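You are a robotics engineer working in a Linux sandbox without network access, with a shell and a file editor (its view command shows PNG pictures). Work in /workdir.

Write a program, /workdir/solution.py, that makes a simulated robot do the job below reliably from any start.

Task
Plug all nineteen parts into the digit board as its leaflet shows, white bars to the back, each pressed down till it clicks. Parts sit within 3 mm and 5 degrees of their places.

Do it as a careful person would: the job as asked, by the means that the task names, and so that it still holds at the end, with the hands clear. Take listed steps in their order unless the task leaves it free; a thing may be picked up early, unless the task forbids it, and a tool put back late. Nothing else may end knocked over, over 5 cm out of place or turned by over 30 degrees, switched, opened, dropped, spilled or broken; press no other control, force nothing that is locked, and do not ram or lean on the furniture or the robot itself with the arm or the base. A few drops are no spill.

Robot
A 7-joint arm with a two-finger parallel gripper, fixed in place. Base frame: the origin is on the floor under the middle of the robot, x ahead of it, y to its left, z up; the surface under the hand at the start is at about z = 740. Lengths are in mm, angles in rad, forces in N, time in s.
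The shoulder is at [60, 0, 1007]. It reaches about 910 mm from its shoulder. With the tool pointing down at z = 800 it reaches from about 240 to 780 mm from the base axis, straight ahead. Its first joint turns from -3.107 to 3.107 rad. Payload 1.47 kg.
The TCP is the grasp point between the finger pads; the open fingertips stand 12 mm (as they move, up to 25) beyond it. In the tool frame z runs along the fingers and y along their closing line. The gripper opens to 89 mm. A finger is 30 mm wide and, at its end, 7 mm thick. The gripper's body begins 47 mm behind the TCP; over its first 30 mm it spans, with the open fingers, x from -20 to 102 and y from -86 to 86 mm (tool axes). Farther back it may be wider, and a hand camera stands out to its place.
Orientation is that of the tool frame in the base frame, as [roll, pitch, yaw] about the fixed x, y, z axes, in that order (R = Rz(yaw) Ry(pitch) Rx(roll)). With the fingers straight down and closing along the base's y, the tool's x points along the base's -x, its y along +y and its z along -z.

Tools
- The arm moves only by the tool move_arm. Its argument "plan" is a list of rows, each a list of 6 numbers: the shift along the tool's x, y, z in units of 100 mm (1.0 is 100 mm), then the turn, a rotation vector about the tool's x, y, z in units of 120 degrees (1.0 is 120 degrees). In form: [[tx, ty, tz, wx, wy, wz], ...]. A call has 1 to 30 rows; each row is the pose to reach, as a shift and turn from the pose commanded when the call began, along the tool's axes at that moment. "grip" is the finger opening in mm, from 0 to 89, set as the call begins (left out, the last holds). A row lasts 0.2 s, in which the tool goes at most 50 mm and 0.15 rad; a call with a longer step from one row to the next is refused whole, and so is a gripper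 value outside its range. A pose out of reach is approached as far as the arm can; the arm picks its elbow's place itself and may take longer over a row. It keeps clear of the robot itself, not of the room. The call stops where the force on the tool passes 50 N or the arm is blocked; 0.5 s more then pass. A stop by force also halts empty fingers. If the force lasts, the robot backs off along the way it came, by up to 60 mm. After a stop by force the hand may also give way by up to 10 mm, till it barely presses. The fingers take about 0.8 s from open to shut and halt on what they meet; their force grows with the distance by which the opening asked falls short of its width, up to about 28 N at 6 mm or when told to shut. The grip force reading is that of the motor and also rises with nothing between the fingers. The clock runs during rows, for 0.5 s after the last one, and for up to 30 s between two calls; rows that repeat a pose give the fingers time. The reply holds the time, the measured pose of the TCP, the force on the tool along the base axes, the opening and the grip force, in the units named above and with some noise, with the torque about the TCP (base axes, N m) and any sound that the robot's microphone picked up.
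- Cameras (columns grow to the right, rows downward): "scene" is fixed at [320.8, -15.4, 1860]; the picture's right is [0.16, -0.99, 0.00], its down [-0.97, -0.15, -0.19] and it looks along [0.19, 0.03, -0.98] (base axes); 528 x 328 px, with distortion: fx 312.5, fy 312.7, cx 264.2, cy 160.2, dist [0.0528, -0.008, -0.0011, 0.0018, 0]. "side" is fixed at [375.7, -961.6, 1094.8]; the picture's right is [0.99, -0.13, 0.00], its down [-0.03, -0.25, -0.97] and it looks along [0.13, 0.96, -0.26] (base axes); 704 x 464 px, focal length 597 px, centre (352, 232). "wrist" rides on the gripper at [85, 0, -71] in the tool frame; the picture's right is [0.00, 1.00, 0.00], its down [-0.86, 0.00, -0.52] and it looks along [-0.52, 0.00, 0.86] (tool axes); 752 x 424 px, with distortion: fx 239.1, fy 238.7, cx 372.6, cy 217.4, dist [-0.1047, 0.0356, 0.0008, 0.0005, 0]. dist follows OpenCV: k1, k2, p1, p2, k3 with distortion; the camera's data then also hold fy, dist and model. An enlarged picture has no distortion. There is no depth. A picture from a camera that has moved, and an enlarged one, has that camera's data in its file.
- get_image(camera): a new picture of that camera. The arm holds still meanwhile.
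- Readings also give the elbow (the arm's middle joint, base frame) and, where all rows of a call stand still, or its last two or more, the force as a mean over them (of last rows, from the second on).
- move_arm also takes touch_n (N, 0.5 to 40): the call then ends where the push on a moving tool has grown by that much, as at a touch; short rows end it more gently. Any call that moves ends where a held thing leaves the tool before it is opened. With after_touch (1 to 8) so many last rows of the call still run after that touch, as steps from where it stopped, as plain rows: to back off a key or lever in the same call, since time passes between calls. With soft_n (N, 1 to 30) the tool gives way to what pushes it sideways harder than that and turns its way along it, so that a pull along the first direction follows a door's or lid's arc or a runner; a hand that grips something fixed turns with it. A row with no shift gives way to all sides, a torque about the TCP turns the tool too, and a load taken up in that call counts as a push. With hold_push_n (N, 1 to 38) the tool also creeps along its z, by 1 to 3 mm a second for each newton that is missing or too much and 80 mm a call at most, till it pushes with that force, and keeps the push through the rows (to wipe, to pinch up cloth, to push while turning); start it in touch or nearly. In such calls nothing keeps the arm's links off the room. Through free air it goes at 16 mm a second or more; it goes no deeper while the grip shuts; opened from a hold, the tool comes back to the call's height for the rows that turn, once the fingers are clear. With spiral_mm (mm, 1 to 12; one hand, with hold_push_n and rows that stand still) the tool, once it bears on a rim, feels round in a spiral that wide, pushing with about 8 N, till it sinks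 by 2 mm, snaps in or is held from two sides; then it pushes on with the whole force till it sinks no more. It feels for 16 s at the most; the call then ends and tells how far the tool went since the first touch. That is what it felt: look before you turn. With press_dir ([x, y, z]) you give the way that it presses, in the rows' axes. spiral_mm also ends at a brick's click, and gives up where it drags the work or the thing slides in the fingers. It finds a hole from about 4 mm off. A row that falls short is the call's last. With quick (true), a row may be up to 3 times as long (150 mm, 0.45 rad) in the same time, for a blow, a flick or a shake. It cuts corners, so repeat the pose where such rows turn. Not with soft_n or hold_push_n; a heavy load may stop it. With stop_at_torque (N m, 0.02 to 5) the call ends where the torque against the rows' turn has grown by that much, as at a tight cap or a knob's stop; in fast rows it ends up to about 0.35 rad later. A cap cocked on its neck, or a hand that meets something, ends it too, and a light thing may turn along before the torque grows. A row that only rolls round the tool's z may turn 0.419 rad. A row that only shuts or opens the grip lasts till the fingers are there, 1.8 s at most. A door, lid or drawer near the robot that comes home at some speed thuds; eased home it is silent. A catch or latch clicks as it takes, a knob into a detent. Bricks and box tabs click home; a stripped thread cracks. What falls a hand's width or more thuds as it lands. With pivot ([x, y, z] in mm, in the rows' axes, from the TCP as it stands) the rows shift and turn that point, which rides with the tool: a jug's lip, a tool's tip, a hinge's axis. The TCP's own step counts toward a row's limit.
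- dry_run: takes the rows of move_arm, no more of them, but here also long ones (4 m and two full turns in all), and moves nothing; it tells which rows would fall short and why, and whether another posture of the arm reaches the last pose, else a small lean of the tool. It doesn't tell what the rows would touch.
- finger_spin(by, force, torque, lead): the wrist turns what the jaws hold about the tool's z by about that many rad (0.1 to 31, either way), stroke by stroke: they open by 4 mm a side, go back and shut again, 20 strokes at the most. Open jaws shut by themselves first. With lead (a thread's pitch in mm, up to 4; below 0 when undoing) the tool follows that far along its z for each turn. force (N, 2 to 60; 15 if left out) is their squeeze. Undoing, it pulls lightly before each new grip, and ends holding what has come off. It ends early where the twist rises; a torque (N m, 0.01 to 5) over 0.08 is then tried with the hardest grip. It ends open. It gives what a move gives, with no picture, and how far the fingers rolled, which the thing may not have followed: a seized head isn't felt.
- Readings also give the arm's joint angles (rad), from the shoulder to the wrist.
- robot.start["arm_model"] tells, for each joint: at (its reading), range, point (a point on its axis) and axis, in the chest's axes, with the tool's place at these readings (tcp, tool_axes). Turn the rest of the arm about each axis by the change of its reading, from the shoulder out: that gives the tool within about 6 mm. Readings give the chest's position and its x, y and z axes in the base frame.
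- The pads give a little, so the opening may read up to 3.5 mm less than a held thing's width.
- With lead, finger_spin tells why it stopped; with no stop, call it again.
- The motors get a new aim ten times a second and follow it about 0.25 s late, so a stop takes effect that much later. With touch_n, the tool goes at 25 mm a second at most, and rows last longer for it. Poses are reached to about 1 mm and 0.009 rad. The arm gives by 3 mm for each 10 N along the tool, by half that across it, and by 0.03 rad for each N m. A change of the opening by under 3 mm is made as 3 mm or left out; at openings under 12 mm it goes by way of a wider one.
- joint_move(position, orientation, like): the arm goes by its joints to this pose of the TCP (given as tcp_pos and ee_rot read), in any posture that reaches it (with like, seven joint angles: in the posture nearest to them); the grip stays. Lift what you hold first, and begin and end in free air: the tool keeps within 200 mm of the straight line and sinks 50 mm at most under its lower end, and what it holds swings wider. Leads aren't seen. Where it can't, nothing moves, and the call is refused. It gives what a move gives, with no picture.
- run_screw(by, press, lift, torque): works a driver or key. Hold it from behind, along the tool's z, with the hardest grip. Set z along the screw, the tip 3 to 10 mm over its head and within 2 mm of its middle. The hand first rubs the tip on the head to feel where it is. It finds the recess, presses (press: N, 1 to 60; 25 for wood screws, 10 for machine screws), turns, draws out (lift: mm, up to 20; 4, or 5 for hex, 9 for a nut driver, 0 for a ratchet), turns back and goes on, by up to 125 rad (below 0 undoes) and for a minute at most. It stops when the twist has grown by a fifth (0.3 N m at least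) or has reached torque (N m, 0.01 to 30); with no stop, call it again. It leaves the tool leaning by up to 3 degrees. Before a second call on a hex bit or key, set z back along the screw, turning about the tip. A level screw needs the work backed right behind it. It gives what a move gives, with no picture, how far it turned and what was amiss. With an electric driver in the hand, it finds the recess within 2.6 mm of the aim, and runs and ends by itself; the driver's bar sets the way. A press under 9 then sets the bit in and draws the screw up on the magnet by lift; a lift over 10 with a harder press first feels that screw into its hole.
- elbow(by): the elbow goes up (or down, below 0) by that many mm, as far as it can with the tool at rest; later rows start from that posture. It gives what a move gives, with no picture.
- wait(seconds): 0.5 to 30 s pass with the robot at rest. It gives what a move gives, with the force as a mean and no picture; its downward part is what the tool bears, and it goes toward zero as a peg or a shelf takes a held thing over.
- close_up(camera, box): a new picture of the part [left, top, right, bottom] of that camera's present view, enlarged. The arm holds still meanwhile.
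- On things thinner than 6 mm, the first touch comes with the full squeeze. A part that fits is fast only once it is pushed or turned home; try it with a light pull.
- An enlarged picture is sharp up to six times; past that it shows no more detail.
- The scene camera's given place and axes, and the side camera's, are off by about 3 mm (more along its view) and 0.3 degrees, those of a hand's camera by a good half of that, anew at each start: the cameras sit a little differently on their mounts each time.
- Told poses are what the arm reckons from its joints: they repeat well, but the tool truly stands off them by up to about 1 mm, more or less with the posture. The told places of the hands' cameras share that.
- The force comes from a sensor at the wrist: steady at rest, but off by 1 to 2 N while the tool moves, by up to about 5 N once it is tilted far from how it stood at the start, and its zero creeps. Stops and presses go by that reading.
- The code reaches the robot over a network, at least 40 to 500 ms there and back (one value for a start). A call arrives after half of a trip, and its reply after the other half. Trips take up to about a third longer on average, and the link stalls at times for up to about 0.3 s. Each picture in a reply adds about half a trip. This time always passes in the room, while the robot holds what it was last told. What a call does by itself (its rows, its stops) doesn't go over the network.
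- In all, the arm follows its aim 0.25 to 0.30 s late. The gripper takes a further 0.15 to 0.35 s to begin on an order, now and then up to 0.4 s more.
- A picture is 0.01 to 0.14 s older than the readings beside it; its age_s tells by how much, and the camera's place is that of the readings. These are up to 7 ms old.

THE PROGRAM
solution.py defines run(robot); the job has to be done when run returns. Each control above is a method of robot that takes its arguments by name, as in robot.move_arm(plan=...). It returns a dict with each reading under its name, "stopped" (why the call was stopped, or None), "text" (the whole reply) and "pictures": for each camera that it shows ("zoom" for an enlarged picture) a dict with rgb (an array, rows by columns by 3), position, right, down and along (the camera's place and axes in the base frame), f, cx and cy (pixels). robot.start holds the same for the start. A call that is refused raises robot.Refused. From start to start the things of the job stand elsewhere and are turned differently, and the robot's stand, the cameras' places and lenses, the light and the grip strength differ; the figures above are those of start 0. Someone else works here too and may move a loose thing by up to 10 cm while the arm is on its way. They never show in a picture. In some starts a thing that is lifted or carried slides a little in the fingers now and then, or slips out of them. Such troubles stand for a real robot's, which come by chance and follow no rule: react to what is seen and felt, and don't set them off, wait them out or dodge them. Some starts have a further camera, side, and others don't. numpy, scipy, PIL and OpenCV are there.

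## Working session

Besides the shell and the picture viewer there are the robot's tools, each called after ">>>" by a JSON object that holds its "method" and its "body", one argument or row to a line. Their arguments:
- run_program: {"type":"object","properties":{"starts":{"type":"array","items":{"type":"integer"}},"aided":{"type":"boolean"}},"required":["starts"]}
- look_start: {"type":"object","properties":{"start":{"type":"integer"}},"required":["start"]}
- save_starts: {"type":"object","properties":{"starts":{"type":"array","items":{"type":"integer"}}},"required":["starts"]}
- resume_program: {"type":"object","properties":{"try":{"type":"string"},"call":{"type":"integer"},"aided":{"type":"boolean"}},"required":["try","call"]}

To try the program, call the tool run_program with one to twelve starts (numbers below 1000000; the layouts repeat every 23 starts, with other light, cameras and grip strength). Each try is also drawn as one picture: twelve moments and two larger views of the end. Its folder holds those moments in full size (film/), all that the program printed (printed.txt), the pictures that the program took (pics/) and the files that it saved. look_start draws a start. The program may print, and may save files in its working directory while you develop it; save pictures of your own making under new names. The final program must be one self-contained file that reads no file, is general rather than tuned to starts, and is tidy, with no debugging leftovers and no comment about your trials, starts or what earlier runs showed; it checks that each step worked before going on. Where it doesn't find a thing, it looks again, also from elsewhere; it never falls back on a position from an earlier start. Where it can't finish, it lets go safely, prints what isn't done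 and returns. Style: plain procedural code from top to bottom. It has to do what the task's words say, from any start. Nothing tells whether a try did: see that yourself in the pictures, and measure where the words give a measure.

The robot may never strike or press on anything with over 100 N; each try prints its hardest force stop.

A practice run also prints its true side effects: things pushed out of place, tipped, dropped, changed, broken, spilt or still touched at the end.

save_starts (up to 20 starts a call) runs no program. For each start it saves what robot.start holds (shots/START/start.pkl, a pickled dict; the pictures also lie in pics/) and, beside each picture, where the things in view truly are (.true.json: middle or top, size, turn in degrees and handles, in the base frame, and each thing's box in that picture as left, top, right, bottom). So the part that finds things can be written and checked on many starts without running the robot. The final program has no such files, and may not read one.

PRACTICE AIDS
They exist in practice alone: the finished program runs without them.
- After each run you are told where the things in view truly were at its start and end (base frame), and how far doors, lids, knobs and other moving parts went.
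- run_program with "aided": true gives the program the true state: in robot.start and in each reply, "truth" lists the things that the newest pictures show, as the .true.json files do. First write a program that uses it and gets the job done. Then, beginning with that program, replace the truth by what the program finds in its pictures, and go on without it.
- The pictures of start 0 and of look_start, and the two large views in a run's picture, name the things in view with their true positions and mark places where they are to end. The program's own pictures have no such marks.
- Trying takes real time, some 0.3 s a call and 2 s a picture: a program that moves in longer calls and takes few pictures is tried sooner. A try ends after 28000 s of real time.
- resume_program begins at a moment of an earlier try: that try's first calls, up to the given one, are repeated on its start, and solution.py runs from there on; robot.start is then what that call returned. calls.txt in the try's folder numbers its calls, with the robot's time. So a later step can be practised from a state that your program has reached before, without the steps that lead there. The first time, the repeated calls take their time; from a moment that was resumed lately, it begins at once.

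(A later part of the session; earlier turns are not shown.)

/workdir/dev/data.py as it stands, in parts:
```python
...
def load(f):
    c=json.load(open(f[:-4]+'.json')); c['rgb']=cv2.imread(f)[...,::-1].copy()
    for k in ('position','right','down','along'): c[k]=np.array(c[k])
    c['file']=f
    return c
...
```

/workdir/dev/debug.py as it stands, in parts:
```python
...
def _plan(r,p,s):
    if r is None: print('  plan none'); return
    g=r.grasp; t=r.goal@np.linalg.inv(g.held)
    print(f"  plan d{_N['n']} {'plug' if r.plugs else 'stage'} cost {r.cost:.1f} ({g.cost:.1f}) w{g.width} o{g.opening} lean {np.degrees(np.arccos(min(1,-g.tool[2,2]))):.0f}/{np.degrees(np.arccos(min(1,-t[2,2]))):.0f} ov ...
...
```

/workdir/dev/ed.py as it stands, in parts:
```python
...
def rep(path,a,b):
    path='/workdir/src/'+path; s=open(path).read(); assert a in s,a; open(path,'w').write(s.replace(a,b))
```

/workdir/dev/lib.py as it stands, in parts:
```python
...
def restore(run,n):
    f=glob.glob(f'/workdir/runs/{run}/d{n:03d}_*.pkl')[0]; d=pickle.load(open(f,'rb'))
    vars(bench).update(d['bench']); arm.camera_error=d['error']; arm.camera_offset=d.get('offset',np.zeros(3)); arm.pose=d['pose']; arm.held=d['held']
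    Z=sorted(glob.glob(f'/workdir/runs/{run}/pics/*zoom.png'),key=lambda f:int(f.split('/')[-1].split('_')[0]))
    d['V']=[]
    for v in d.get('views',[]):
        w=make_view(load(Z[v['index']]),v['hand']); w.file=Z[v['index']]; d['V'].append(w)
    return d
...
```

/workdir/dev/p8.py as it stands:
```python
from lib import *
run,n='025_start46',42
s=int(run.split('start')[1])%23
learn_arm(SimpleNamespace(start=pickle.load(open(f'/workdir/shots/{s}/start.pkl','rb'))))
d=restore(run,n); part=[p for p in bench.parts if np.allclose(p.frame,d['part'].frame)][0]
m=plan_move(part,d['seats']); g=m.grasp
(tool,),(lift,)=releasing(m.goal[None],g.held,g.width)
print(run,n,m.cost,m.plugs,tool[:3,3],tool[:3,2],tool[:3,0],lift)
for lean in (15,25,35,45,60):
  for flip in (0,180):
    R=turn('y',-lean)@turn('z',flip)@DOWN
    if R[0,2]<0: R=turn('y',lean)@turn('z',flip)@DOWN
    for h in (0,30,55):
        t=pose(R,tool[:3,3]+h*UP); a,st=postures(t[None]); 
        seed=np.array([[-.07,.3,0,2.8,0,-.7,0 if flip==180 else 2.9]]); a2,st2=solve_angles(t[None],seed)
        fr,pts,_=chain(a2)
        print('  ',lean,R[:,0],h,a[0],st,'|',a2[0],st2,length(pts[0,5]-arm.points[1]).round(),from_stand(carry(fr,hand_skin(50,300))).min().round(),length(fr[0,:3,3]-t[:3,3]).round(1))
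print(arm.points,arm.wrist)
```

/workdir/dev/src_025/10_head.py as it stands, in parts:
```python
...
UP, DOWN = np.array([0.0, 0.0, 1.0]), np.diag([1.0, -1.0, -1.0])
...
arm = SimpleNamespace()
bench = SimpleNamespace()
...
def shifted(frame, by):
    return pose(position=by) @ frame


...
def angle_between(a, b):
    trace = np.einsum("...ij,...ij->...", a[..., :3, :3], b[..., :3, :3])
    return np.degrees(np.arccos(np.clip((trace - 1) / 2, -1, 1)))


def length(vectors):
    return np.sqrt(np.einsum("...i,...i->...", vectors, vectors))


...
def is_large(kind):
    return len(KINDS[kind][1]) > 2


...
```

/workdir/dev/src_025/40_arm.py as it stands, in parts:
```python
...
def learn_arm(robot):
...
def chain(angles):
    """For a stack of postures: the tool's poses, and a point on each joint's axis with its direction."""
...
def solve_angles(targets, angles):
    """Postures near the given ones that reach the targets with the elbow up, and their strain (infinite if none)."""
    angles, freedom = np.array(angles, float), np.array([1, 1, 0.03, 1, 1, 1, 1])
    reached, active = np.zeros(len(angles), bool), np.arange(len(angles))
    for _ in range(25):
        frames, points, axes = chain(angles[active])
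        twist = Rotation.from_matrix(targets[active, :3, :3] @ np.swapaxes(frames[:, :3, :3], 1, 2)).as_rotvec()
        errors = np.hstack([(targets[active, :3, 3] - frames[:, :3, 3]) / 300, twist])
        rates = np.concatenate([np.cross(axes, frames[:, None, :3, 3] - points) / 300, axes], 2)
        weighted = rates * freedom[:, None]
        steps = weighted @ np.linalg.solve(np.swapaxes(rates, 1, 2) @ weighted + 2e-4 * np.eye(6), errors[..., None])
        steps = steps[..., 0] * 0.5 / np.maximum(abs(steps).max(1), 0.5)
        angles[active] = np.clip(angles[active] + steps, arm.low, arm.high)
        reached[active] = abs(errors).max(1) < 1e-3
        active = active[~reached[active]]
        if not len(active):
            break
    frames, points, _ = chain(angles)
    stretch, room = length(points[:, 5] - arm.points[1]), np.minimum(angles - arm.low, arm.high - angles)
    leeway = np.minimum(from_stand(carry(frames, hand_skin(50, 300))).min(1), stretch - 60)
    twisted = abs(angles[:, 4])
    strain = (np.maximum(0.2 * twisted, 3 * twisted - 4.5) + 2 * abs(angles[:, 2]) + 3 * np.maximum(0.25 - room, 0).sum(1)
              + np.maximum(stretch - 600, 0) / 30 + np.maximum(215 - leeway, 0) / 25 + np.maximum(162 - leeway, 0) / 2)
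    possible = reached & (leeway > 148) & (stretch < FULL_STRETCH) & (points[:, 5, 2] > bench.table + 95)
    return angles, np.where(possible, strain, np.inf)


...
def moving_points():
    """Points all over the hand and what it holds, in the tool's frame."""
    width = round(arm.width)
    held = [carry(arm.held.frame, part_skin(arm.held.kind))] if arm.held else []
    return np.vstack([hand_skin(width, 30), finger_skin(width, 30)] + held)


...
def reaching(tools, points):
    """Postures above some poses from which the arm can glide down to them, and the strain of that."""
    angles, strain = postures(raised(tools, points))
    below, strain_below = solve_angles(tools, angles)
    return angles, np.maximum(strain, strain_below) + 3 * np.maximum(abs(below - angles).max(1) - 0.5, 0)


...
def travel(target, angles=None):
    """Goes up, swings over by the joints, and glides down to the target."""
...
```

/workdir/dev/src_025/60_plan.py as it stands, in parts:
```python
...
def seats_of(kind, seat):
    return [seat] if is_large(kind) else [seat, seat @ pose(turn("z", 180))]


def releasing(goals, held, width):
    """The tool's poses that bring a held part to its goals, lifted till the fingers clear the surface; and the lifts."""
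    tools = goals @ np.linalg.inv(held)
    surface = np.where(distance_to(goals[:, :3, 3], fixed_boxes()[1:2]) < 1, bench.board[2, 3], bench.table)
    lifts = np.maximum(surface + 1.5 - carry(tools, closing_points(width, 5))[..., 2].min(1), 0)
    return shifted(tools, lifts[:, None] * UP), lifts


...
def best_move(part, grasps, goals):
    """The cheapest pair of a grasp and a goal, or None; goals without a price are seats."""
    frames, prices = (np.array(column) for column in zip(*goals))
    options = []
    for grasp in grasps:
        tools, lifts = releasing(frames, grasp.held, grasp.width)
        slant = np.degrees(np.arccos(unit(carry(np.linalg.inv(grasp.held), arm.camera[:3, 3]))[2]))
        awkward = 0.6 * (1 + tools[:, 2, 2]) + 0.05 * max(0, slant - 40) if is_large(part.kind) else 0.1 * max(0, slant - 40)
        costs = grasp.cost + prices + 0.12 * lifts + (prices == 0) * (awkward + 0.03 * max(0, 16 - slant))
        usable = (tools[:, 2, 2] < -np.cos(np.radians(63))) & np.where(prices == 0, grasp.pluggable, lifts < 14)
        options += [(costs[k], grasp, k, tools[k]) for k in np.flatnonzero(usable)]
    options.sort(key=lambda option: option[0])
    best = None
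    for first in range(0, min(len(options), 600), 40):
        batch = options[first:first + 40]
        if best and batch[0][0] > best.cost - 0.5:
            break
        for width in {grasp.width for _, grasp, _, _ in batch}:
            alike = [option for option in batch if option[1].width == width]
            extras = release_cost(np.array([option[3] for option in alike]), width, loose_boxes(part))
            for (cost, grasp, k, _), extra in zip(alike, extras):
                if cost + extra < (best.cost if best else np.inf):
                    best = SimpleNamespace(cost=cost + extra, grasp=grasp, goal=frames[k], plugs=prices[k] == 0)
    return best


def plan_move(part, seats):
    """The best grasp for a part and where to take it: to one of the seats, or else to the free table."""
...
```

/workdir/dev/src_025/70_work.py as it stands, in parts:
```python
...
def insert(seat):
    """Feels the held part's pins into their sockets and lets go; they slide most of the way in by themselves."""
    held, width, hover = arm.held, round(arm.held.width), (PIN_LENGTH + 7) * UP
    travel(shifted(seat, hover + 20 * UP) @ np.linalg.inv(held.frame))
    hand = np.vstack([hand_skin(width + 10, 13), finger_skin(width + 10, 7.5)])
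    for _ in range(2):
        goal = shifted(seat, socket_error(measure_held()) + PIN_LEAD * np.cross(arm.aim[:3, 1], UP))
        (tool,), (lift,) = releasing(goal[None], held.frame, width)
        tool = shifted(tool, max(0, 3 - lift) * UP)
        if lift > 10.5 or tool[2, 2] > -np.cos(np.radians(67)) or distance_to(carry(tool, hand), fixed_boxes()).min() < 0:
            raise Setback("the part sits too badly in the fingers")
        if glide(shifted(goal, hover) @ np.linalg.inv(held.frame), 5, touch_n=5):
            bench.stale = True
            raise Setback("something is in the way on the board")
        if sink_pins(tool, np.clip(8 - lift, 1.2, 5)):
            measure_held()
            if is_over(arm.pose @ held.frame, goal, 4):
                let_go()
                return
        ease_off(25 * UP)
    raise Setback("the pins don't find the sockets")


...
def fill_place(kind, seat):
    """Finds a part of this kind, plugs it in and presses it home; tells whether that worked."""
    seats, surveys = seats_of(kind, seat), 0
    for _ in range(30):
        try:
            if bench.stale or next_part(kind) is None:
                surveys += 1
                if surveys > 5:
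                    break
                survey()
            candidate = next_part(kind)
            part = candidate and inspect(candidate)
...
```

```bash
cd /workdir && cat src/55_survey.py; cat dev/lib.py dev/ed.py dev/p6.py; ls; ls runs 2>/dev/null | tail; OMP_NUM_THREADS=1 python3 dev/p8.py
```

```text
# ---------------------------------------------------------------- the things on the table

def find_racks(views):
    """The two wooden racks, which lie loose on either side of the board."""
    racks = []
    for side in (-1, 1):
        steps = [(x, side * y, -BOARD_HEIGHT, 0, 0, yaw) for x, y, yaw in
                 product(range(-90, 101, 24), range(230, 370, 20), np.radians(range(-24, 25, 8)))]
        poses = nudged(bench.board, steps)
        near = facing(views, poses[:, :3, 3].mean(0), fixed_boxes()[1:2], size=200, most=4)
        if near:
            frame = best_covers("rack", poses, near, np.array([6, 6, 0, 0, 0, 0.03]), keep=4)[0]
            frame = refine("rack", frame, near, (9, 9, 0.01, 1e-4, 1e-4, 0.1), (10, 8, 5, 3, 2, 1.5))
            racks += [frame] * int(agreement("rack", frame, near)[0] > 0.4)
    return racks


def find_leaflets(views):
    """The leaflets behind the board, found by the bright edge on which each stands; they lean back."""
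    xs, ys = np.arange(150.0, 270, 2), np.arange(-560.0, 700, 4)
    points = carry(bench.board, np.stack(np.meshgrid(xs, ys, -BOARD_HEIGHT, indexing="ij"), -1)[:, :, 0])
    steps = np.full((len(views),) + points.shape[:2], np.nan)
    for step, view in zip(steps, views):
        pixels = project(view, points)
        light = np.where(in_picture(view, pixels), sample(log_colour(view), pixels).min(-1), np.nan)
        step[2:-2] = (light[4:] - light[:-4]) * ndimage.maximum_filter1d(sample(colour_map(view, "paper"), pixels), 3, 0)[4:]
    rise = np.nansum(steps, 0) / np.maximum(np.isfinite(steps).sum(0), 1)
    rise = ndimage.maximum_filter1d(rise, 3, 0)
    runs, count = ndimage.label(ndimage.binary_closing(ndimage.median_filter(rise, (1, 15)) > 0.2, np.ones((1, 17))))
    leaflets = []
    for label in range(1, count + 1):
        rows, columns = np.nonzero(runs == label)
        spot = carry(bench.board, (xs[rows].mean() + 10, ys[columns].mean(), -BOARD_HEIGHT))
        if np.ptp(ys[columns]) > 150 and distance_to(spot, leaflets) > 5:
            slope, foot = np.polyfit(ys[columns], xs[rows], 1)
            frame = bench.board @ pose(turn("z", -np.degrees(slope)) @ turn("y", 22), (foot - 1, 0, -BOARD_HEIGHT))
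            leaflets.append(box(frame, (0, ys[columns].min() - 6, -20), (120, ys[columns].max() + 6, 320)))
    return leaflets


def find_clutter(views, low, high):
    """Boxes round whatever else lies on the table."""
    axes = np.arange(low[0], high[0], 3.0), np.arange(low[1], high[1], 3.0), bench.table + 7
    points = np.stack(np.meshgrid(*axes, indexing="ij"), -1)[:, :, 0]
    known = fixed_boxes()[1:] + [solid for part in bench.parts for solid in part_boxes(part.kind, part.frame)]
    shares, _ = vote(views, points, ["thing"], known)
    blobs, count = ndimage.label(ndimage.binary_opening((shares[0] > 0.7) & (distance_to(points, known) > 4), np.ones((3, 3))))
    boxes = []
    for label in range(1, count + 1):
        middle, size, yaw = cv2.minAreaRect(points[blobs == label][:, :2].astype(np.float32))
        half = np.array(size) / 2 + 3
        if half.max() < 160:
            boxes.append(box(pose(turn("z", yaw), (*middle, bench.table)), (*-half, -20), (*half, 18)))
    return boxes


def survey(board_views=()):
    """Looks over the whole bench and lists what is there; with earlier views of the bare board, it calibrates anew."""
    set_grip(89)
    views, jitter = [], dice.uniform(-30, 30, 2)
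    for x, ys in ((-260, (-270, 0, 270)), (-110, (380, 125, -125, -380)), (40, (-270, 0, 270)), (180, (380, 125, -125, -380))):
        for y in ys:
            views += look(carry(bench.board, (x + jitter[0], y + jitter[1], -BOARD_HEIGHT)), 340, 215, from_above, (0, -25, 25))
        if not bench.leaflets and x > 0:
            bench.leaflets = find_leaflets(views)
    if board_views:
        calibrate(board_views + views, bench.board)
    read_survey(views)


def read_survey(views):
    low, high = bench.board[:2, 3] - (400, 520), bench.board[:2, 3] + (340, 520)
    bench.leaflets, bench.racks = find_leaflets(views), []
    bench.racks = find_racks(views)
    bench.parts = find_parts(views, low, high, kinds_left(), [part for part in bench.parts if part.quality > LIKELY], [])
    bench.clutter, bench.stale = find_clutter(views, low, high), False


def inspect(part):
    """Measures a part and its neighbours from close by, from two to four sides; gives it anew, or None if it isn't there."""
    set_grip(89)
    point, distance = part.middle, 230 if is_large(part.kind) else 200
    solids = boxes_near(point, fixed_boxes()[1:] + loose_boxes(part), 150)
    samples = point + np.array(list(product((-9, 0, 9), (-9, 0, 9), (-2, 5))))
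    views, failures = [], part.failures

    def costs(sights):
        blocked = np.array([hidden(samples, point + distance * sight, solids).mean() for sight in sights])
        if not views:
            return 3 * blocked + from_above(sights)
        apart = length(sights[:, None] - [unit(view.frame[:3, 3] - point) for view in views]).min(1)
        return 3 * blocked + 5 * np.maximum(0.55 - apart, 0) + dice.uniform(0, 0.2, len(sights))

    for _ in range(4):
        views += look(point, distance, 160 if is_large(part.kind) else 130, costs)
        if len(views) > 1:
            part = read_close_ups(part, point, views)
            if part is None or part.quality > SURE:
                break
    if len(views) < 2:
        failures.append(np.eye(4))
        raise Setback("the part can't be seen from two sides")
    if part:
        part.failures = failures
    return part


def read_close_ups(part, point, views):
    """Brings the list of parts up to date round the point that the views aim at; gives the best one of a part's kind."""
    shown = [old for old in bench.parts if old is part or (length(old.middle - point) < 55 and len(showing(views, old.middle)) > 1)]
    others = [old for old in bench.parts if not any(old is one for one in shown)]
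    kinds = [part.kind] + [kind for kind in kinds_left() if kind not in (part.kind, "black")]
    guesses = [part] + [old for old in shown if old is not part and old.quality > LIKELY]
    found = find_parts(views, point[:2] - 60, point[:2] + 60, kinds, guesses, [old for old in others if old.quality > LIKELY])
    for new, old in product(found, shown):
        if length(new.middle - old.middle) < 15:
            new.failures = old.failures
    bench.parts = found + [old for old in others if all(length(old.middle - new.middle) > 15 for new in found)]
    bench.clutter = [solid for solid in bench.clutter if all(distance_to(new.middle, [solid]) > 4 for new in found)]
    return max((new for new in found if new.kind == part.kind and length(new.middle - point) < 40), default=None,
               key=lambda new: new.quality - length(new.middle - point) / 100)


def kinds_left():
    plugged = [kind for kind, _ in bench.plugged]
    wanted = [place[0] for place in PLACES]
    return [kind for kind in dict.fromkeys(wanted) if wanted.count(kind) > plugged.count(kind)]
import glob,os,sys,time
sys.path.insert(0,'/workdir/dev')
for _f in sorted(glob.glob('/workdir/src/*.py')): exec(compile(open(_f).read(),_f,'exec'))
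from data import load, zooms
from mont import mont
from truth import truth
np.set_printoptions(suppress=True,precision=2,linewidth=160); arm.camera_offset=np.zeros(3); arm.pose=np.eye(4)
def draw(view,kind,frame,im=None,col=(0,255,0)):
    if im is None: im=(255*(view.rgb[...,::-1]/255)**.7).astype(np.uint8).copy()
    pts,ac,outer=outline(kind,frame,view)
    for p,o in zip(project(view,carry(frame,pts)),outer): cv2.circle(im,tuple((p*16).round().astype(int)),14,col if o else (255,0,255),-1,cv2.LINE_AA,4)
    for x,y in KINDS[kind][1]:
        a,b=project(view,carry(frame,[[x,y,0],[x,y,-PIN_LENGTH]])); cv2.line(im,tuple((a*16).astype(int)),tuple((b*16).astype(int)),(0,0,255),1,cv2.LINE_AA,4)
    _,lo,hi=part_boxes(kind)[1]; q=project(view,carry(frame,[[lo[0],lo[1],hi[2]],[lo[0],hi[1],hi[2]],[hi[0],hi[1],hi[2]],[hi[0],lo[1],hi[2]]]))
    cv2.polylines(im,[(q*16).astype(np.int32)],True,(255,255,0),1,cv2.LINE_AA,4)
    return im
def crop(im,view,kind,frame,mm=45):
    c=project(view,carry(frame,[0,0,5.])); s=view.focal/np.linalg.norm(frame[:3,3]-view.frame[:3,3]); h=int(mm*s)
    return cv2.getRectSubPix(im,(2*h,2*h),(float(c[0]),float(c[1])))

def drawbox(im,proj,b,col):
    f,lo,hi=b; C=np.array(list(product(*zip(lo,hi)))); q=proj(carry(f,C))
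    for i in range(8):
        for k in (1,2,4):
            if not i&k: cv2.line(im,tuple(np.clip(q[i],-9e3,9e3).astype(int)),tuple(np.clip(q[i|k],-9e3,9e3).astype(int)),col,1,cv2.LINE_AA)
def plan_picture(V,sc=1.0):
    c=bench.board[:3,3]; X,Y=np.meshgrid(np.arange(c[0]+360,c[0]-400,-1/sc),np.arange(c[1]+560,c[1]-560,-1/sc),indexing='ij'); P=np.stack([X,Y,0*X+747],-1)
    im=np.zeros(X.shape+(3,),np.float32); best=np.full(X.shape,1e9)
    for v in V:
        px=project(v,P); d=length(P-v.frame[:3,3])+1e6*~in_picture(v,px); m=(d<best)&(d<1e6); im[m]=sample(v.rgb,px)[m]; best[m]=d[m]
    im=(255*(im[...,::-1]/255)**.7).astype(np.uint8).copy()
    pr=lambda p:np.stack([(c[1]+560-p[...,1])*sc,(c[0]+360-p[...,0])*sc],-1)
    for b in fixed_boxes()[1:]: drawbox(im,pr,b,(255,0,0))
    for b in bench.clutter: drawbox(im,pr,b,(0,0,255))
    for p in bench.parts:
        for b in part_boxes(p.kind,p.frame): drawbox(im,pr,b,(0,255,0))
        cv2.putText(im,f'{p.kind[:3]} {p.quality:.2f}',tuple((pr(p.middle)+(-20,-18)).astype(int)),0,.4,(0,255,255))
    return im
def set_board(V,y):
    arm.camera_error=np.eye(4); bench.board=calibrate(V,pose(position=[589,y,764])); bench.table=bench.board[2,3]-24; bench.white=paper_white(V)
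    bench.racks,bench.leaflets,bench.plugged,bench.parts,bench.clutter=[],[],[],[],[]

import pickle
def restore(run,n):
    f=glob.glob(f'/workdir/runs/{run}/d{n:03d}_*.pkl')[0]; d=pickle.load(open(f,'rb'))
    vars(bench).update(d['bench']); arm.camera_error=d['error']; arm.camera_offset=d.get('offset',np.zeros(3)); arm.pose=d['pose']; arm.held=d['held']
    Z=sorted(glob.glob(f'/workdir/runs/{run}/pics/*zoom.png'),key=lambda f:int(f.split('/')[-1].split('_')[0]))
    d['V']=[]
    for v in d.get('views',[]):
        w=make_view(load(Z[v['index']]),v['hand']); w.file=Z[v['index']]; d['V'].append(w)
    return d
def bgr(view): return (255*(view.rgb[...,::-1]/255)**.7).astype(np.uint8).copy()
def label(im,t,y=14): cv2.putText(im,t,(3,y),0,.5,(0,255,255),1); return im
def sub(path,a,b,new):
    path='/workdir/src/'+path; s=open(path).read(); i=s.index(a); j=s.index(b,i+1) if b else len(s); open(path,'w').write(s[:i]+new+s[j:])
def rep(path,a,b):
    path='/workdir/src/'+path; s=open(path).read(); assert a in s,a; open(path,'w').write(s.replace(a,b))
# plan for all hard parts in all layouts
from lib import *
from multiprocessing import Pool
RUNS=sorted(glob.glob('/workdir/runs/019_*')+glob.glob('/workdir/runs/02[012]_*'),key=lambda r:int(r.split('start')[1])%23)
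def setup(run):
    s=int(run.split('start')[1])%23
    learn_arm(SimpleNamespace(start=pickle.load(open(f'/workdir/shots/{s}/start.pkl','rb'))))
    d=pickle.load(open(f'/tmp/sv_{run}.pkl','rb')); vars(bench).update(d['bench']); return s
def lean(t): return round(np.degrees(np.arccos(min(1,-t[2,2]))))
def job(r):
    run=r.split('/')[-1]; s=setup(run); out=[f'L{s} {run}']
    for p in bench.parts:
        if p.quality<LIKELY: continue
        c=min([g.cost for g in possible_grasps(p,4.5,loose_boxes(p))],default=99)
        if c<=6: continue
        t=time.time(); x,y=[(x,y) for k,x,y in PLACES if k==p.kind][0]
        m=plan_move(p,seats_of(p.kind,bench.board@pose(position=(x,y,0)))); t1=time.time()-t
        l=f'  {p.kind} {p.middle.round()} r{from_stand(p.middle):.0f} {p.frame[2,:3]} c{c:.1f} '
        l+= 'NONE' if m is None else f'{"plug" if m.plugs else "stage"} {m.cost:.1f}({m.grasp.cost:.1f}) w{m.grasp.width} lean{lean(m.grasp.tool)} cl{m.grasp.held[1,:3]}'
        l+=f' {t1:.0f}s'
        if m is None or m.grasp.cost>8:
            t=time.time(); d=plan_drag(p); l+=' DRAG '+('NONE' if d is None else f'{d.cost:.1f} {d.way.round()[:2]} lean{lean(d.tool)}')+f' {time.time()-t:.0f}s'
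        out.append(l)
    return '\n'.join(out)
if __name__=='__main__':
    R=[r for r in RUNS if len(sys.argv)<2 or str(int(r.split('start')[1])%23) in sys.argv[1:]]
    with Pool(2) as p:
        for l in p.imap(job,R): print(l,flush=True)
dev
pics
runs
shots
solution.py
src
start0
024_start22
024_start7
024_start8
025_start46
025_start47
025_start48
025_start49
025_start50
025_start52
026_start46
025_start46 42 11.087213468017152 True [485.68 -36.79 795.52] [ 0.57  0.   -0.82] [-0.82 -0.   -0.57] 5.265834458659469
   15 [0.97 0.   0.26] 0 [-0.08  0.09 -0.    2.63  0.12  0.17 -0.19] [0.03] | [-0.04  0.37 -0.1   2.06 -2.9  -0.46  2.88] [inf] 439.0 319.0 14.2
   15 [0.97 0.   0.26] 30 [-0.08 -0.01 -0.    2.62  0.08  0.27 -0.16] [0.02] | [-0.04  0.31 -0.09  2.04 -2.9  -0.53  2.9 ] [inf] 444.0 320.0 22.2
   15 [0.97 0.   0.26] 55 [-0.09 -0.08 -0.    2.6   0.07  0.36 -0.15] [0.02] | [-0.04  0.27 -0.09  2.02 -2.9  -0.6   2.9 ] [inf] 450.0 320.0 28.4
   15 [-0.97  0.   -0.26] 0 [-0.07  0.09 -0.    2.63  0.12  0.17  2.9 ] [inf] | [-0.22  0.37  0.15  2.05  2.9  -0.46 -0.03] [inf] 441.0 302.0 29.5
   15 [-0.97  0.   -0.26] 30 [-0.09 -0.01  0.    2.62  0.08  0.27  2.9 ] [inf] | [-0.2   0.32  0.12  2.03  2.9  -0.54 -0.08] [inf] 447.0 305.0 41.0
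   15 [-0.97  0.   -0.26] 55 [-0.1  -0.08  0.01  2.6   0.07  0.36  2.9 ] [inf] | [-0.18  0.27  0.09  2.    2.9  -0.61 -0.1 ] [inf] 453.0 307.0 48.2
   25 [0.91 0.   0.42] 0 [ 0.03  0.14  0.09  2.59  1.36 -0.06 -1.26] [0.45] | [-0.46  0.14  0.16  2.67 -0.92 -0.13  0.63] [0.5] 278.0 271.0 0.2
   25 [0.91 0.   0.42] 30 [ 0.03 -0.01 -0.02  2.72  0.55 -0.01 -0.54] [0.65] | [-0.1   0.19 -0.09  2.24 -2.82 -0.3   2.67] [4.66] 396.0 271.0 0.0
   25 [0.91 0.   0.42] 55 [-0.04 -0.11 -0.01  2.74  0.27  0.08 -0.31] [0.72] | [-0.12  0.14 -0.05  2.21 -2.9  -0.37  2.81] [inf] 403.0 273.0 5.1
   25 [-0.91  0.   -0.42] 0 [ 0.03  0.14  0.09  2.59  1.36 -0.06  1.88] [0.45] | [ 0.09  0.14  0.03  2.58  1.38 -0.05  1.87] [0.34] 303.0 271.0 0.0
   25 [-0.91  0.   -0.42] 30 [ 0.03 -0.01 -0.02  2.72  0.55 -0.01  2.6 ] [0.64] | [ 0.03 -0.01 -0.02  2.72  0.55 -0.01  2.6 ] [0.64] 263.0 271.0 0.0
   25 [-0.91  0.   -0.42] 55 [-0.05 -0.11 -0.    2.74  0.27  0.08  2.83] [1.23] | [-0.11 -0.11  0.06  2.73  0.31  0.08  2.8 ] [1.25] 259.0 271.0 0.0
   35 [0.82 0.   0.57] 0 [-0.31  0.19  0.15  2.83 -0.15 -0.49 -0.02] [2.32] | [-0.15  0.19 -0.04  2.83 -0.24 -0.49  0.06] [2.06] 232.0 232.0 0.0
   35 [0.82 0.   0.57] 30 [-0.23  0.05  0.02  2.84 -0.34 -0.37  0.14] [2.21] | [-0.19  0.05 -0.03  2.84 -0.35 -0.37  0.15] [2.22] 229.0 232.0 0.0
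   35 [0.82 0.   0.57] 55 [-0.26 -0.05 -0.03  2.81 -0.65 -0.27  0.4 ] [1.9] | [-0.27 -0.05 -0.02  2.81 -0.66 -0.27  0.4 ] [1.88] 236.0 232.0 0.0
   35 [-0.82  0.   -0.57] 0 [-0.06  0.15  0.02  2.43  2.79  0.06  0.31] [4.34] | [-0.27  0.19  0.1   2.83 -0.17 -0.49  2.9 ] [inf] 231.0 225.0 0.0
   35 [-0.82  0.   -0.57] 30 [ 0.    0.07  0.02  2.45  2.56 -0.02  0.59] [3.22] | [-0.27  0.05  0.06  2.84 -0.33 -0.37  2.9 ] [inf] 228.0 222.0 0.0
   35 [-0.82  0.   -0.57] 55 [ 0.18 -0.02 -0.09  2.51  2.15 -0.07  1.06] [2.13] | [-0.19 -0.05 -0.09  2.82 -0.61 -0.27  2.9 ] [inf] 234.0 219.0 0.2
   45 [0.71 0.   0.71] 0 [-0.04  0.36 -0.15  2.87 -0.21 -0.87  0.05] [3.36] | [-0.14  0.35 -0.04  2.87 -0.18 -0.87 -0.  ] [3.51] 220.0 199.0 0.0
   45 [0.71 0.   0.71] 30 [ 0.    0.2  -0.2   2.9  -0.25 -0.75  0.07] [9.05] | [-0.16  0.19 -0.03  2.9  -0.21 -0.74  0.02] [9.14] 210.0 199.0 0.0
   45 [0.71 0.   0.71] 55 [-0.13 -0.06  0.07  2.55  2.83  0.14 -2.87] [5.96] | [-0.18  0.06 -0.03  2.92 -0.25 -0.63  0.06] [inf] 205.0 199.0 0.0
   45 [-0.71  0.   -0.71] 0 [-0.1   0.35 -0.09  2.87 -0.19 -0.87  2.9 ] [inf] | [-0.26  0.35  0.09  2.87 -0.14 -0.86  2.9 ] [inf] 220.0 194.0 0.0
   45 [-0.71  0.   -0.71] 30 [-0.14  0.01  0.07  2.56  2.9   0.22  0.18] [5.69] | [-0.25  0.19  0.07  2.9  -0.18 -0.74  2.9 ] [inf] 210.0 193.0 0.0
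   45 [-0.71  0.   -0.71] 55 [-0.13 -0.06  0.07  2.55  2.83  0.14  0.27] [5.31] | [-0.25  0.06  0.04  2.92 -0.24 -0.62  2.9 ] [inf] 205.0 192.0 0.0
   60 [0.5  0.   0.87] 0 [-0.18  0.68 -0.    2.82 -0.16 -1.41 -0.06] [2.73] | [-0.13  0.69 -0.05  2.82 -0.16 -1.41 -0.03] [2.85] 235.0 163.0 0.0
   60 [0.5  0.   0.87] 30 [-0.05  0.53 -0.14  2.88 -0.19 -1.32  0.02] [5.73] | [-0.14  0.53 -0.05  2.88 -0.18 -1.31 -0.03] [5.87] 216.0 163.0 0.0
   60 [0.5  0.   0.87] 55 [-0.04  0.39 -0.16  2.92 -0.21 -1.22  0.03] [inf] | [-0.15  0.39 -0.04  2.93 -0.19 -1.22 -0.02] [inf] 203.0 163.0 0.0
   60 [-0.5   0.   -0.87] 0 [-0.13  0.68 -0.05  2.82 -0.16 -1.41  2.9 ] [inf] | [-0.28  0.69  0.1   2.82 -0.15 -1.4   2.9 ] [inf] 234.0 161.0 0.0
   60 [-0.5   0.   -0.87] 30 [-0.11  0.53 -0.08  2.88 -0.18 -1.32  2.9 ] [inf] | [-0.27  0.53  0.09  2.88 -0.15 -1.3   2.9 ] [inf] 215.0 160.0 0.0
   60 [-0.5   0.   -0.87] 55 [-0.08  0.39 -0.12  2.92 -0.2  -1.22  2.9 ] [inf] | [-0.27  0.39  0.08  2.93 -0.17 -1.21  2.9 ] [inf] 202.0 160.0 0.0
[[  60.1     0.02 1007.  ]
 [  60.1     0.02 1007.  ]
 [  -2.92   48.   1289.1 ]
 [  36.59   16.31 1303.3 ]
 [ 310.18 -202.08 1330.4 ]
 [ 310.18 -202.08 1330.4 ]
 [ 369.6  -249.35 1233.3 ]] [  59.42   47.48 -246.84]
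```

```bash
cd /workdir && cat > /tmp/e1.py <<'EOF'
import sys; sys.path.insert(0,'/workdir/dev')
from ed import *
rep('40_arm.py','stretch - 60)','stretch - 32)')
rep('60_plan.py','''        awkward = 0.6 * (1 + tools[:, 2, 2]) + 0.05 * max(0, slant - 40) if is_large(part.kind) else 0.1 * max(0, slant - 40)
        costs = grasp.cost + prices + 0.12 * lifts + (prices == 0) * (awkward + 0.03 * max(0, 16 - slant))
''','''        awkward = 0.6 * (1 + tools[:, 2, 2]) + 0.05 * max(0, slant - 40) if is_large(part.kind) else 0.1 * max(0, slant - 40)
        repeated = sum(2.0 * (angle_between(tools, failed) < 15) for failed in bench.tried)
        costs = grasp.cost + prices + 0.12 * lifts + (prices == 0) * (awkward + repeated + 0.03 * max(0, 16 - slant))
''')
rep('70_work.py','''    travel(shifted(seat, hover + 20 * UP) @ np.linalg.inv(held.frame))
''','''    bench.tried.append(seat @ np.linalg.inv(held.frame))
    travel(shifted(bench.tried[-1], hover + 20 * UP))
''')
rep('70_work.py','''    seats, surveys = seats_of(kind, seat), 0
''','''    seats, surveys, bench.tried = seats_of(kind, seat), 0, []
''')
EOF
python3 /tmp/e1.py
cat > dev/p9.py <<'EOF'
from lib import *
from multiprocessing import Pool
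def lean(t): return round(np.degrees(np.arccos(min(1,-t[2,2]))))
def job(a):
    run,n=a
    s=int(run.split('start')[1])%23
    learn_arm(SimpleNamespace(start=pickle.load(open(f'/workdir/shots/{s}/start.pkl','rb'))))
    d=restore(run,n); bench.tried=[]; part=[p for p in bench.parts if np.allclose(p.frame,d['part'].frame)][0]
    if not d['seats']: return ''
    t0=time.time(); m=plan_move(part,d['seats'])
    if m is None: return f'{run} {n} NONE'
    g=m.grasp
    (tool,),(lift,)=releasing(m.goal[None],g.held,g.width)
    arm.held=SimpleNamespace(kind=part.kind,frame=g.held); arm.width=g.width
    tg=shifted(m.goal@np.linalg.inv(g.held),41*UP) if m.plugs else shifted(tool,14*UP)
    a,st=reaching(tg[None],moving_points()); fr,pts,_=chain(a)
    return f'{run} {n} {part.kind} {"plug" if m.plugs else "stage"} {m.cost:.1f}({g.cost:.1f}) lean {lean(g.tool)}/{lean(tool)} x{tool[:3,0]} at {tool[:3,3].round()} a{a[0]} st{st[0]:.1f} stretch {length(pts[0,5]-arm.points[1]):.0f} {time.time()-t0:.0f}s'
if __name__=='__main__':
    J=[(r,int(os.path.basename(f)[1:4])) for r in sys.argv[1:] for f in sorted(glob.glob(f'/workdir/runs/{r}/d*_plan.pkl'))]
    with Pool(2) as p:
        for l in p.imap(job,J): print(l,flush=True)
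EOF
OMP_NUM_THREADS=1 timeout 560 python3 dev/p9.py 025_start46
```

```text
025_start46 3 display plug 1.2(1.2) lean 10/10 x[ 0.   -0.98  0.17] at [ 591. -106.  790.] a[-0.14  0.36  0.    1.94 -0.23  0.84  1.59] st0.1 stretch 468 2s
025_start46 7 decoder plug 2.5(2.0) lean 35/35 x[-0.    0.82  0.57] at [591.  19. 793.] a[-0.19  0.43  0.    1.87  0.69  1.08 -2.16] st0.1 stretch 482 1s
025_start46 11 beige plug 3.4(2.5) lean 34/55 x[0.57 0.   0.82] at [649. -37. 793.] a[-0.11  0.49 -0.    2.4  -0.15 -0.71  0.05] st0.0 stretch 355 1s
025_start46 15 beige stage 6.8(1.3) lean 13/15 x[ 0.3  -0.92 -0.26] at [391. 309. 773.] a[ 0.68  0.08 -0.    2.36  0.41  0.65  1.6 ] st0.1 stretch 365 8s
025_start46 17 beige plug 2.9(1.7) lean 45/45 x[0.71 0.   0.71] at [624. -37. 795.] a[-0.14  0.34  0.01  2.45 -0.22 -0.44  0.1 ] st0.1 stretch 341 1s
025_start46 21 beige plug 4.4(3.3) lean 40/50 x[0.64 0.   0.77] at [596. -37. 794.] a[-0.14  0.34  0.    2.57 -0.17 -0.65  0.05] st0.0 stretch 306 1s
025_start46 25 beige plug 2.5(1.5) lean 30/60 x[0.5  0.   0.87] at [567. -37. 792.] a[-0.14  0.46 -0.    2.67 -0.15 -1.04  0.  ] st0.0 stretch 277 1s
025_start46 30 beige plug 2.5(1.6) lean 30/60 x[0.5  0.   0.87] at [539. -37. 792.] a[-0.16  0.44  0.    2.76 -0.15 -1.1  -0.01] st0.0 stretch 252 1s
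025_start46 34 beige plug 3.9(1.7) lean 35/55 x[0.57 0.   0.82] at [511. -37. 793.] a[-0.17  0.31 -0.    2.86 -0.18 -0.98 -0.  ] st1.3 stretch 223 0s
025_start46 40 beige stage 12.7(0.9) lean 15/45 x[-0.97  0.22  0.  ] at [ 374. -261.  774.] a[-0.99  0.38 -0.    1.99  0.54  1.4   2.1 ] st0.1 stretch 455 10s
025_start46 42 beige plug 5.2(1.7) lean 35/55 x[0.57 0.   0.82] at [483. -37. 793.] a[-0.18  0.28 -0.02  2.94 -0.19 -1.04 -0.01] st2.6 stretch 198 1s
025_start46 44 beige plug 5.9(2.5) lean 35/55 x[0.57 0.   0.82] at [481. -37. 793.] a[-0.18  0.27 -0.02  2.95 -0.19 -1.04 -0.01] st2.7 stretch 196 10s
025_start46 46 beige plug 5.1(1.7) lean 35/55 x[0.57 0.   0.82] at [483. -37. 793.] a[-0.18  0.28 -0.02  2.94 -0.19 -1.04 -0.01] st2.6 stretch 198 0s
025_start46 48 beige plug 5.2(1.7) lean 35/55 x[0.57 0.   0.82] at [483. -37. 793.] a[-0.18  0.28 -0.02  2.94 -0.19 -1.04 -0.01] st2.6 stretch 198 1s
025_start46 50 beige plug 5.2(1.7) lean 35/55 x[0.57 0.   0.82] at [483. -37. 793.] a[-0.18  0.28 -0.02  2.94 -0.19 -1.04 -0.01] st2.6 stretch 198 1s
025_start46 52 beige plug 5.3(1.8) lean 35/55 x[0.57 0.   0.82] at [483. -37. 793.] a[-0.18  0.28 -0.02  2.94 -0.19 -1.04 -0.01] st2.6 stretch 198 1s
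025_start46 54 beige plug 5.2(1.7) lean 35/55 x[0.57 0.   0.82] at [483. -37. 793.] a[-0.18  0.28 -0.02  2.94 -0.19 -1.04 -0.01] st2.6 stretch 198 1s
025_start46 56 beige plug 5.2(1.7) lean 35/55 x[0.57 0.   0.82] at [483. -37. 793.] a[-0.18  0.28 -0.02  2.94 -0.19 -1.04 -0.01] st2.6 stretch 198 1s
025_start46 58 beige plug 5.3(1.8) lean 35/55 x[0.57 0.   0.82] at [483. -37. 793.] a[-0.18  0.28 -0.02  2.94 -0.19 -1.04 -0.01] st2.6 stretch 198 1s
025_start46 60 beige plug 5.3(1.8) lean 35/55 x[0.57 0.   0.82] at [483. -37. 793.] a[-0.18  0.28 -0.02  2.94 -0.19 -1.04 -0.01] st2.6 stretch 198 1s
025_start46 62 beige plug 5.2(1.7) lean 35/55 x[0.57 0.   0.82] at [483. -37. 793.] a[-0.18  0.28 -0.02  2.94 -0.19 -1.04 -0.01] st2.6 stretch 198 1s
025_start46 64 beige plug 5.1(1.6) lean 35/55 x[0.57 0.   0.82] at [483. -37. 793.] a[-0.18  0.28 -0.02  2.94 -0.19 -1.04 -0.01] st2.6 stretch 198 1s
025_start46 66 beige plug 5.3(1.8) lean 35/55 x[0.57 0.   0.82] at [483. -37. 793.] a[-0.18  0.28 -0.02  2.94 -0.19 -1.04 -0.01] st2.6 stretch 198 1s
025_start46 68 beige plug 5.1(1.7) lean 35/55 x[0.57 0.   0.82] at [483. -37. 793.] a[-0.18  0.28 -0.02  2.94 -0.19 -1.04 -0.01] st2.6 stretch 198 1s
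025_start46 70 beige plug 5.3(1.8) lean 35/55 x[0.57 0.   0.82] at [483. -37. 793.] a[-0.18  0.28 -0.02  2.94 -0.19 -1.04 -0.01] st2.6 stretch 198 0s
025_start46 73 beige plug 5.3(1.8) lean 35/55 x[0.57 0.   0.82] at [483. -37. 793.] a[-0.18  0.28 -0.02  2.94 -0.19 -1.04 -0.01] st2.6 stretch 198 1s
025_start46 75 beige plug 5.3(1.8) lean 35/55 x[0.57 0.   0.82] at [483. -37. 793.] a[-0.18  0.28 -0.02  2.94 -0.19 -1.04 -0.01] st2.6 stretch 198 1s
025_start46 77 beige plug 5.1(1.7) lean 35/55 x[0.57 0.   0.82] at [483. -37. 793.] a[-0.18  0.28 -0.02  2.94 -0.19 -1.04 -0.01] st2.6 stretch 198 1s
025_start46 79 beige plug 5.3(1.8) lean 35/55 x[0.57 0.   0.82] at [483. -37. 793.] a[-0.18  0.28 -0.02  2.94 -0.19 -1.04 -0.01] st2.6 stretch 198 1s
025_start46 81 beige plug 5.2(1.7) lean 35/55 x[0.57 0.   0.82] at [483. -37. 793.] a[-0.18  0.28 -0.02  2.94 -0.19 -1.04 -0.01] st2.6 stretch 198 1s
025_start46 83 beige plug 5.3(1.8) lean 35/55 x[0.57 0.   0.82] at [483. -37. 793.] a[-0.18  0.28 -0.02  2.94 -0.19 -1.04 -0.01] st2.6 stretch 198 1s
025_start46 87 beige plug 5.1(1.7) lean 35/55 x[0.57 0.   0.82] at [483. -37. 793.] a[-0.18  0.28 -0.02  2.94 -0.19 -1.04 -0.01] st2.6 stretch 198 1s
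025_start46 89 beige plug 5.1(1.7) lean 35/55 x[0.57 0.   0.82] at [483. -37. 793.] a[-0.18  0.28 -0.02  2.94 -0.19 -1.04 -0.01] st2.6 stretch 198 1s
025_start46 91 beige plug 5.1(1.7) lean 45/45 x[0.71 0.   0.71] at [484. -37. 795.] a[-0.22  0.06  0.01  2.93 -0.25 -0.63  0.05] st2.3 stretch 203 1s
025_start46 93 beige plug 5.2(1.8) lean 45/45 x[0.71 0.   0.71] at [484. -37. 795.] a[-0.22  0.06  0.01  2.93 -0.25 -0.63  0.05] st2.3 stretch 203 1s
025_start46 97 beige plug 5.2(1.8) lean 45/45 x[0.71 0.   0.71] at [484. -37. 795.] a[-0.22  0.06  0.01  2.93 -0.25 -0.63  0.05] st2.3 stretch 203 1s
025_start46 99 beige plug 5.2(1.8) lean 45/45 x[0.71 0.   0.71] at [484. -37. 795.] a[-0.22  0.06  0.01  2.93 -0.25 -0.63  0.05] st2.3 stretch 203 1s
025_start46 102 beige plug 10.3(6.8) lean 35/55 x[0.57 0.   0.82] at [483. -37. 793.] a[-0.18  0.28 -0.02  2.94 -0.19 -1.04 -0.01] st2.6 stretch 198 9s
025_start46 106 green plug 3.4(1.5) lean 35/55 x[0.57 0.   0.82] at [632.  93. 793.] a[ 0.29  0.48  0.01  2.41  0.38 -0.72 -0.12] st0.1 stretch 351 1s
025_start46 110 green stage 10.4(5.5) lean 10/10 x[ 0.81 -0.56 -0.17] at [383. -79. 770.] a[-0.27 -0.13 -0.    2.55  0.07  0.89  0.28] st0.0 stretch 311 18s
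025_start46 112 green plug 2.4(1.3) lean 40/50 x[0.64 0.   0.77] at [590.  93. 794.] a[ 0.33  0.36  0.02  2.54  0.45 -0.64 -0.15] st0.1 stretch 316 1s
025_start46 115 green plug 3.4(1.5) lean 35/55 x[0.57 0.   0.82] at [590.  93. 793.] a[ 0.32  0.41  0.01  2.55  0.39 -0.8  -0.09] st0.1 stretch 311 0s
025_start46 120 green plug 1.9(1.5) lean 30/60 x[0.5  0.   0.87] at [548.  93. 792.] a[ 0.37  0.43  0.01  2.69  0.38 -1.03 -0.01] st0.1 stretch 272 1s
025_start46 125 green plug 2.6(1.5) lean 45/45 x[0.71 0.   0.71] at [507.  93. 795.] a[ 0.42  0.14  0.03  2.78  0.6  -0.59 -0.18] st0.3 stretch 246 1s
025_start46 129 blue stage 6.5(0.6) lean 0/0 x[0.19 0.98 0.  ] at [391.  83. 769.] a[ 0.25 -0.21 -0.    2.67 -0.    0.68 -1.14] st0.0 stretch 277 13s
025_start46 131 blue plug 3.4(1.7) lean 45/45 x[0.71 0.   0.71] at [631. 147. 795.] a[ 0.48  0.44  0.01  2.23  0.96 -0.42 -0.56] st0.2 stretch 398 1s
025_start46 135 blue stage 12.9(7.1) lean 0/0 x[ 0.59  0.8  -0.  ] at [393. -13. 766.] a[-0.04 -0.23 -0.    2.7  -0.    0.67 -0.97] st0.0 stretch 269 17s
025_start46 137 blue plug 3.3(1.7) lean 45/45 x[0.71 0.   0.71] at [589. 147. 795.] a[ 0.52  0.36  0.01  2.39  0.88 -0.48 -0.43] st0.2 stretch 355 1s
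025_start46 141 blue stage 6.6(0.7) lean 5/5 x[-0.14  0.99  0.09] at [376. -95. 770.] a[-0.33 -0.23 -0.    2.67  0.11  0.74 -2.13] st0.0 stretch 277 11s
025_start46 143 blue plug 3.3(1.7) lean 45/45 x[0.71 0.   0.71] at [547. 147. 795.] a[ 0.58  0.28  0.    2.54  0.86 -0.54 -0.35] st0.2 stretch 315 1s
025_start46 147 blue plug 2.9(1.7) lean 35/55 x[0.57 0.   0.82] at [504. 147. 793.] a[ 0.63  0.35  0.02  2.73  0.68 -0.92 -0.05] st0.2 stretch 262 1s
025_start46 151 red stage 6.9(1.0) lean 15/15 x[-0.22 -0.94  0.26] at [ 376. -246.  771.] a[-0.58 -0.07  0.01  2.54 -0.43  0.62  1.57] st0.1 stretch 314 10s
025_start46 154 red plug 3.2(2.0) lean 45/45 x[0.71 0.   0.71] at [639.  31. 795.] a[ 0.11  0.37  0.    2.4   0.19 -0.41 -0.1 ] st0.0 stretch 354 1s
025_start46 158 black plug 5.1(2.3) lean 35/55 x[0.57 0.   0.82] at [494.  31. 793.] a[ 0.15  0.28  0.01  2.92  0.16 -1.01  0.01] st2.2 stretch 206 1s
```

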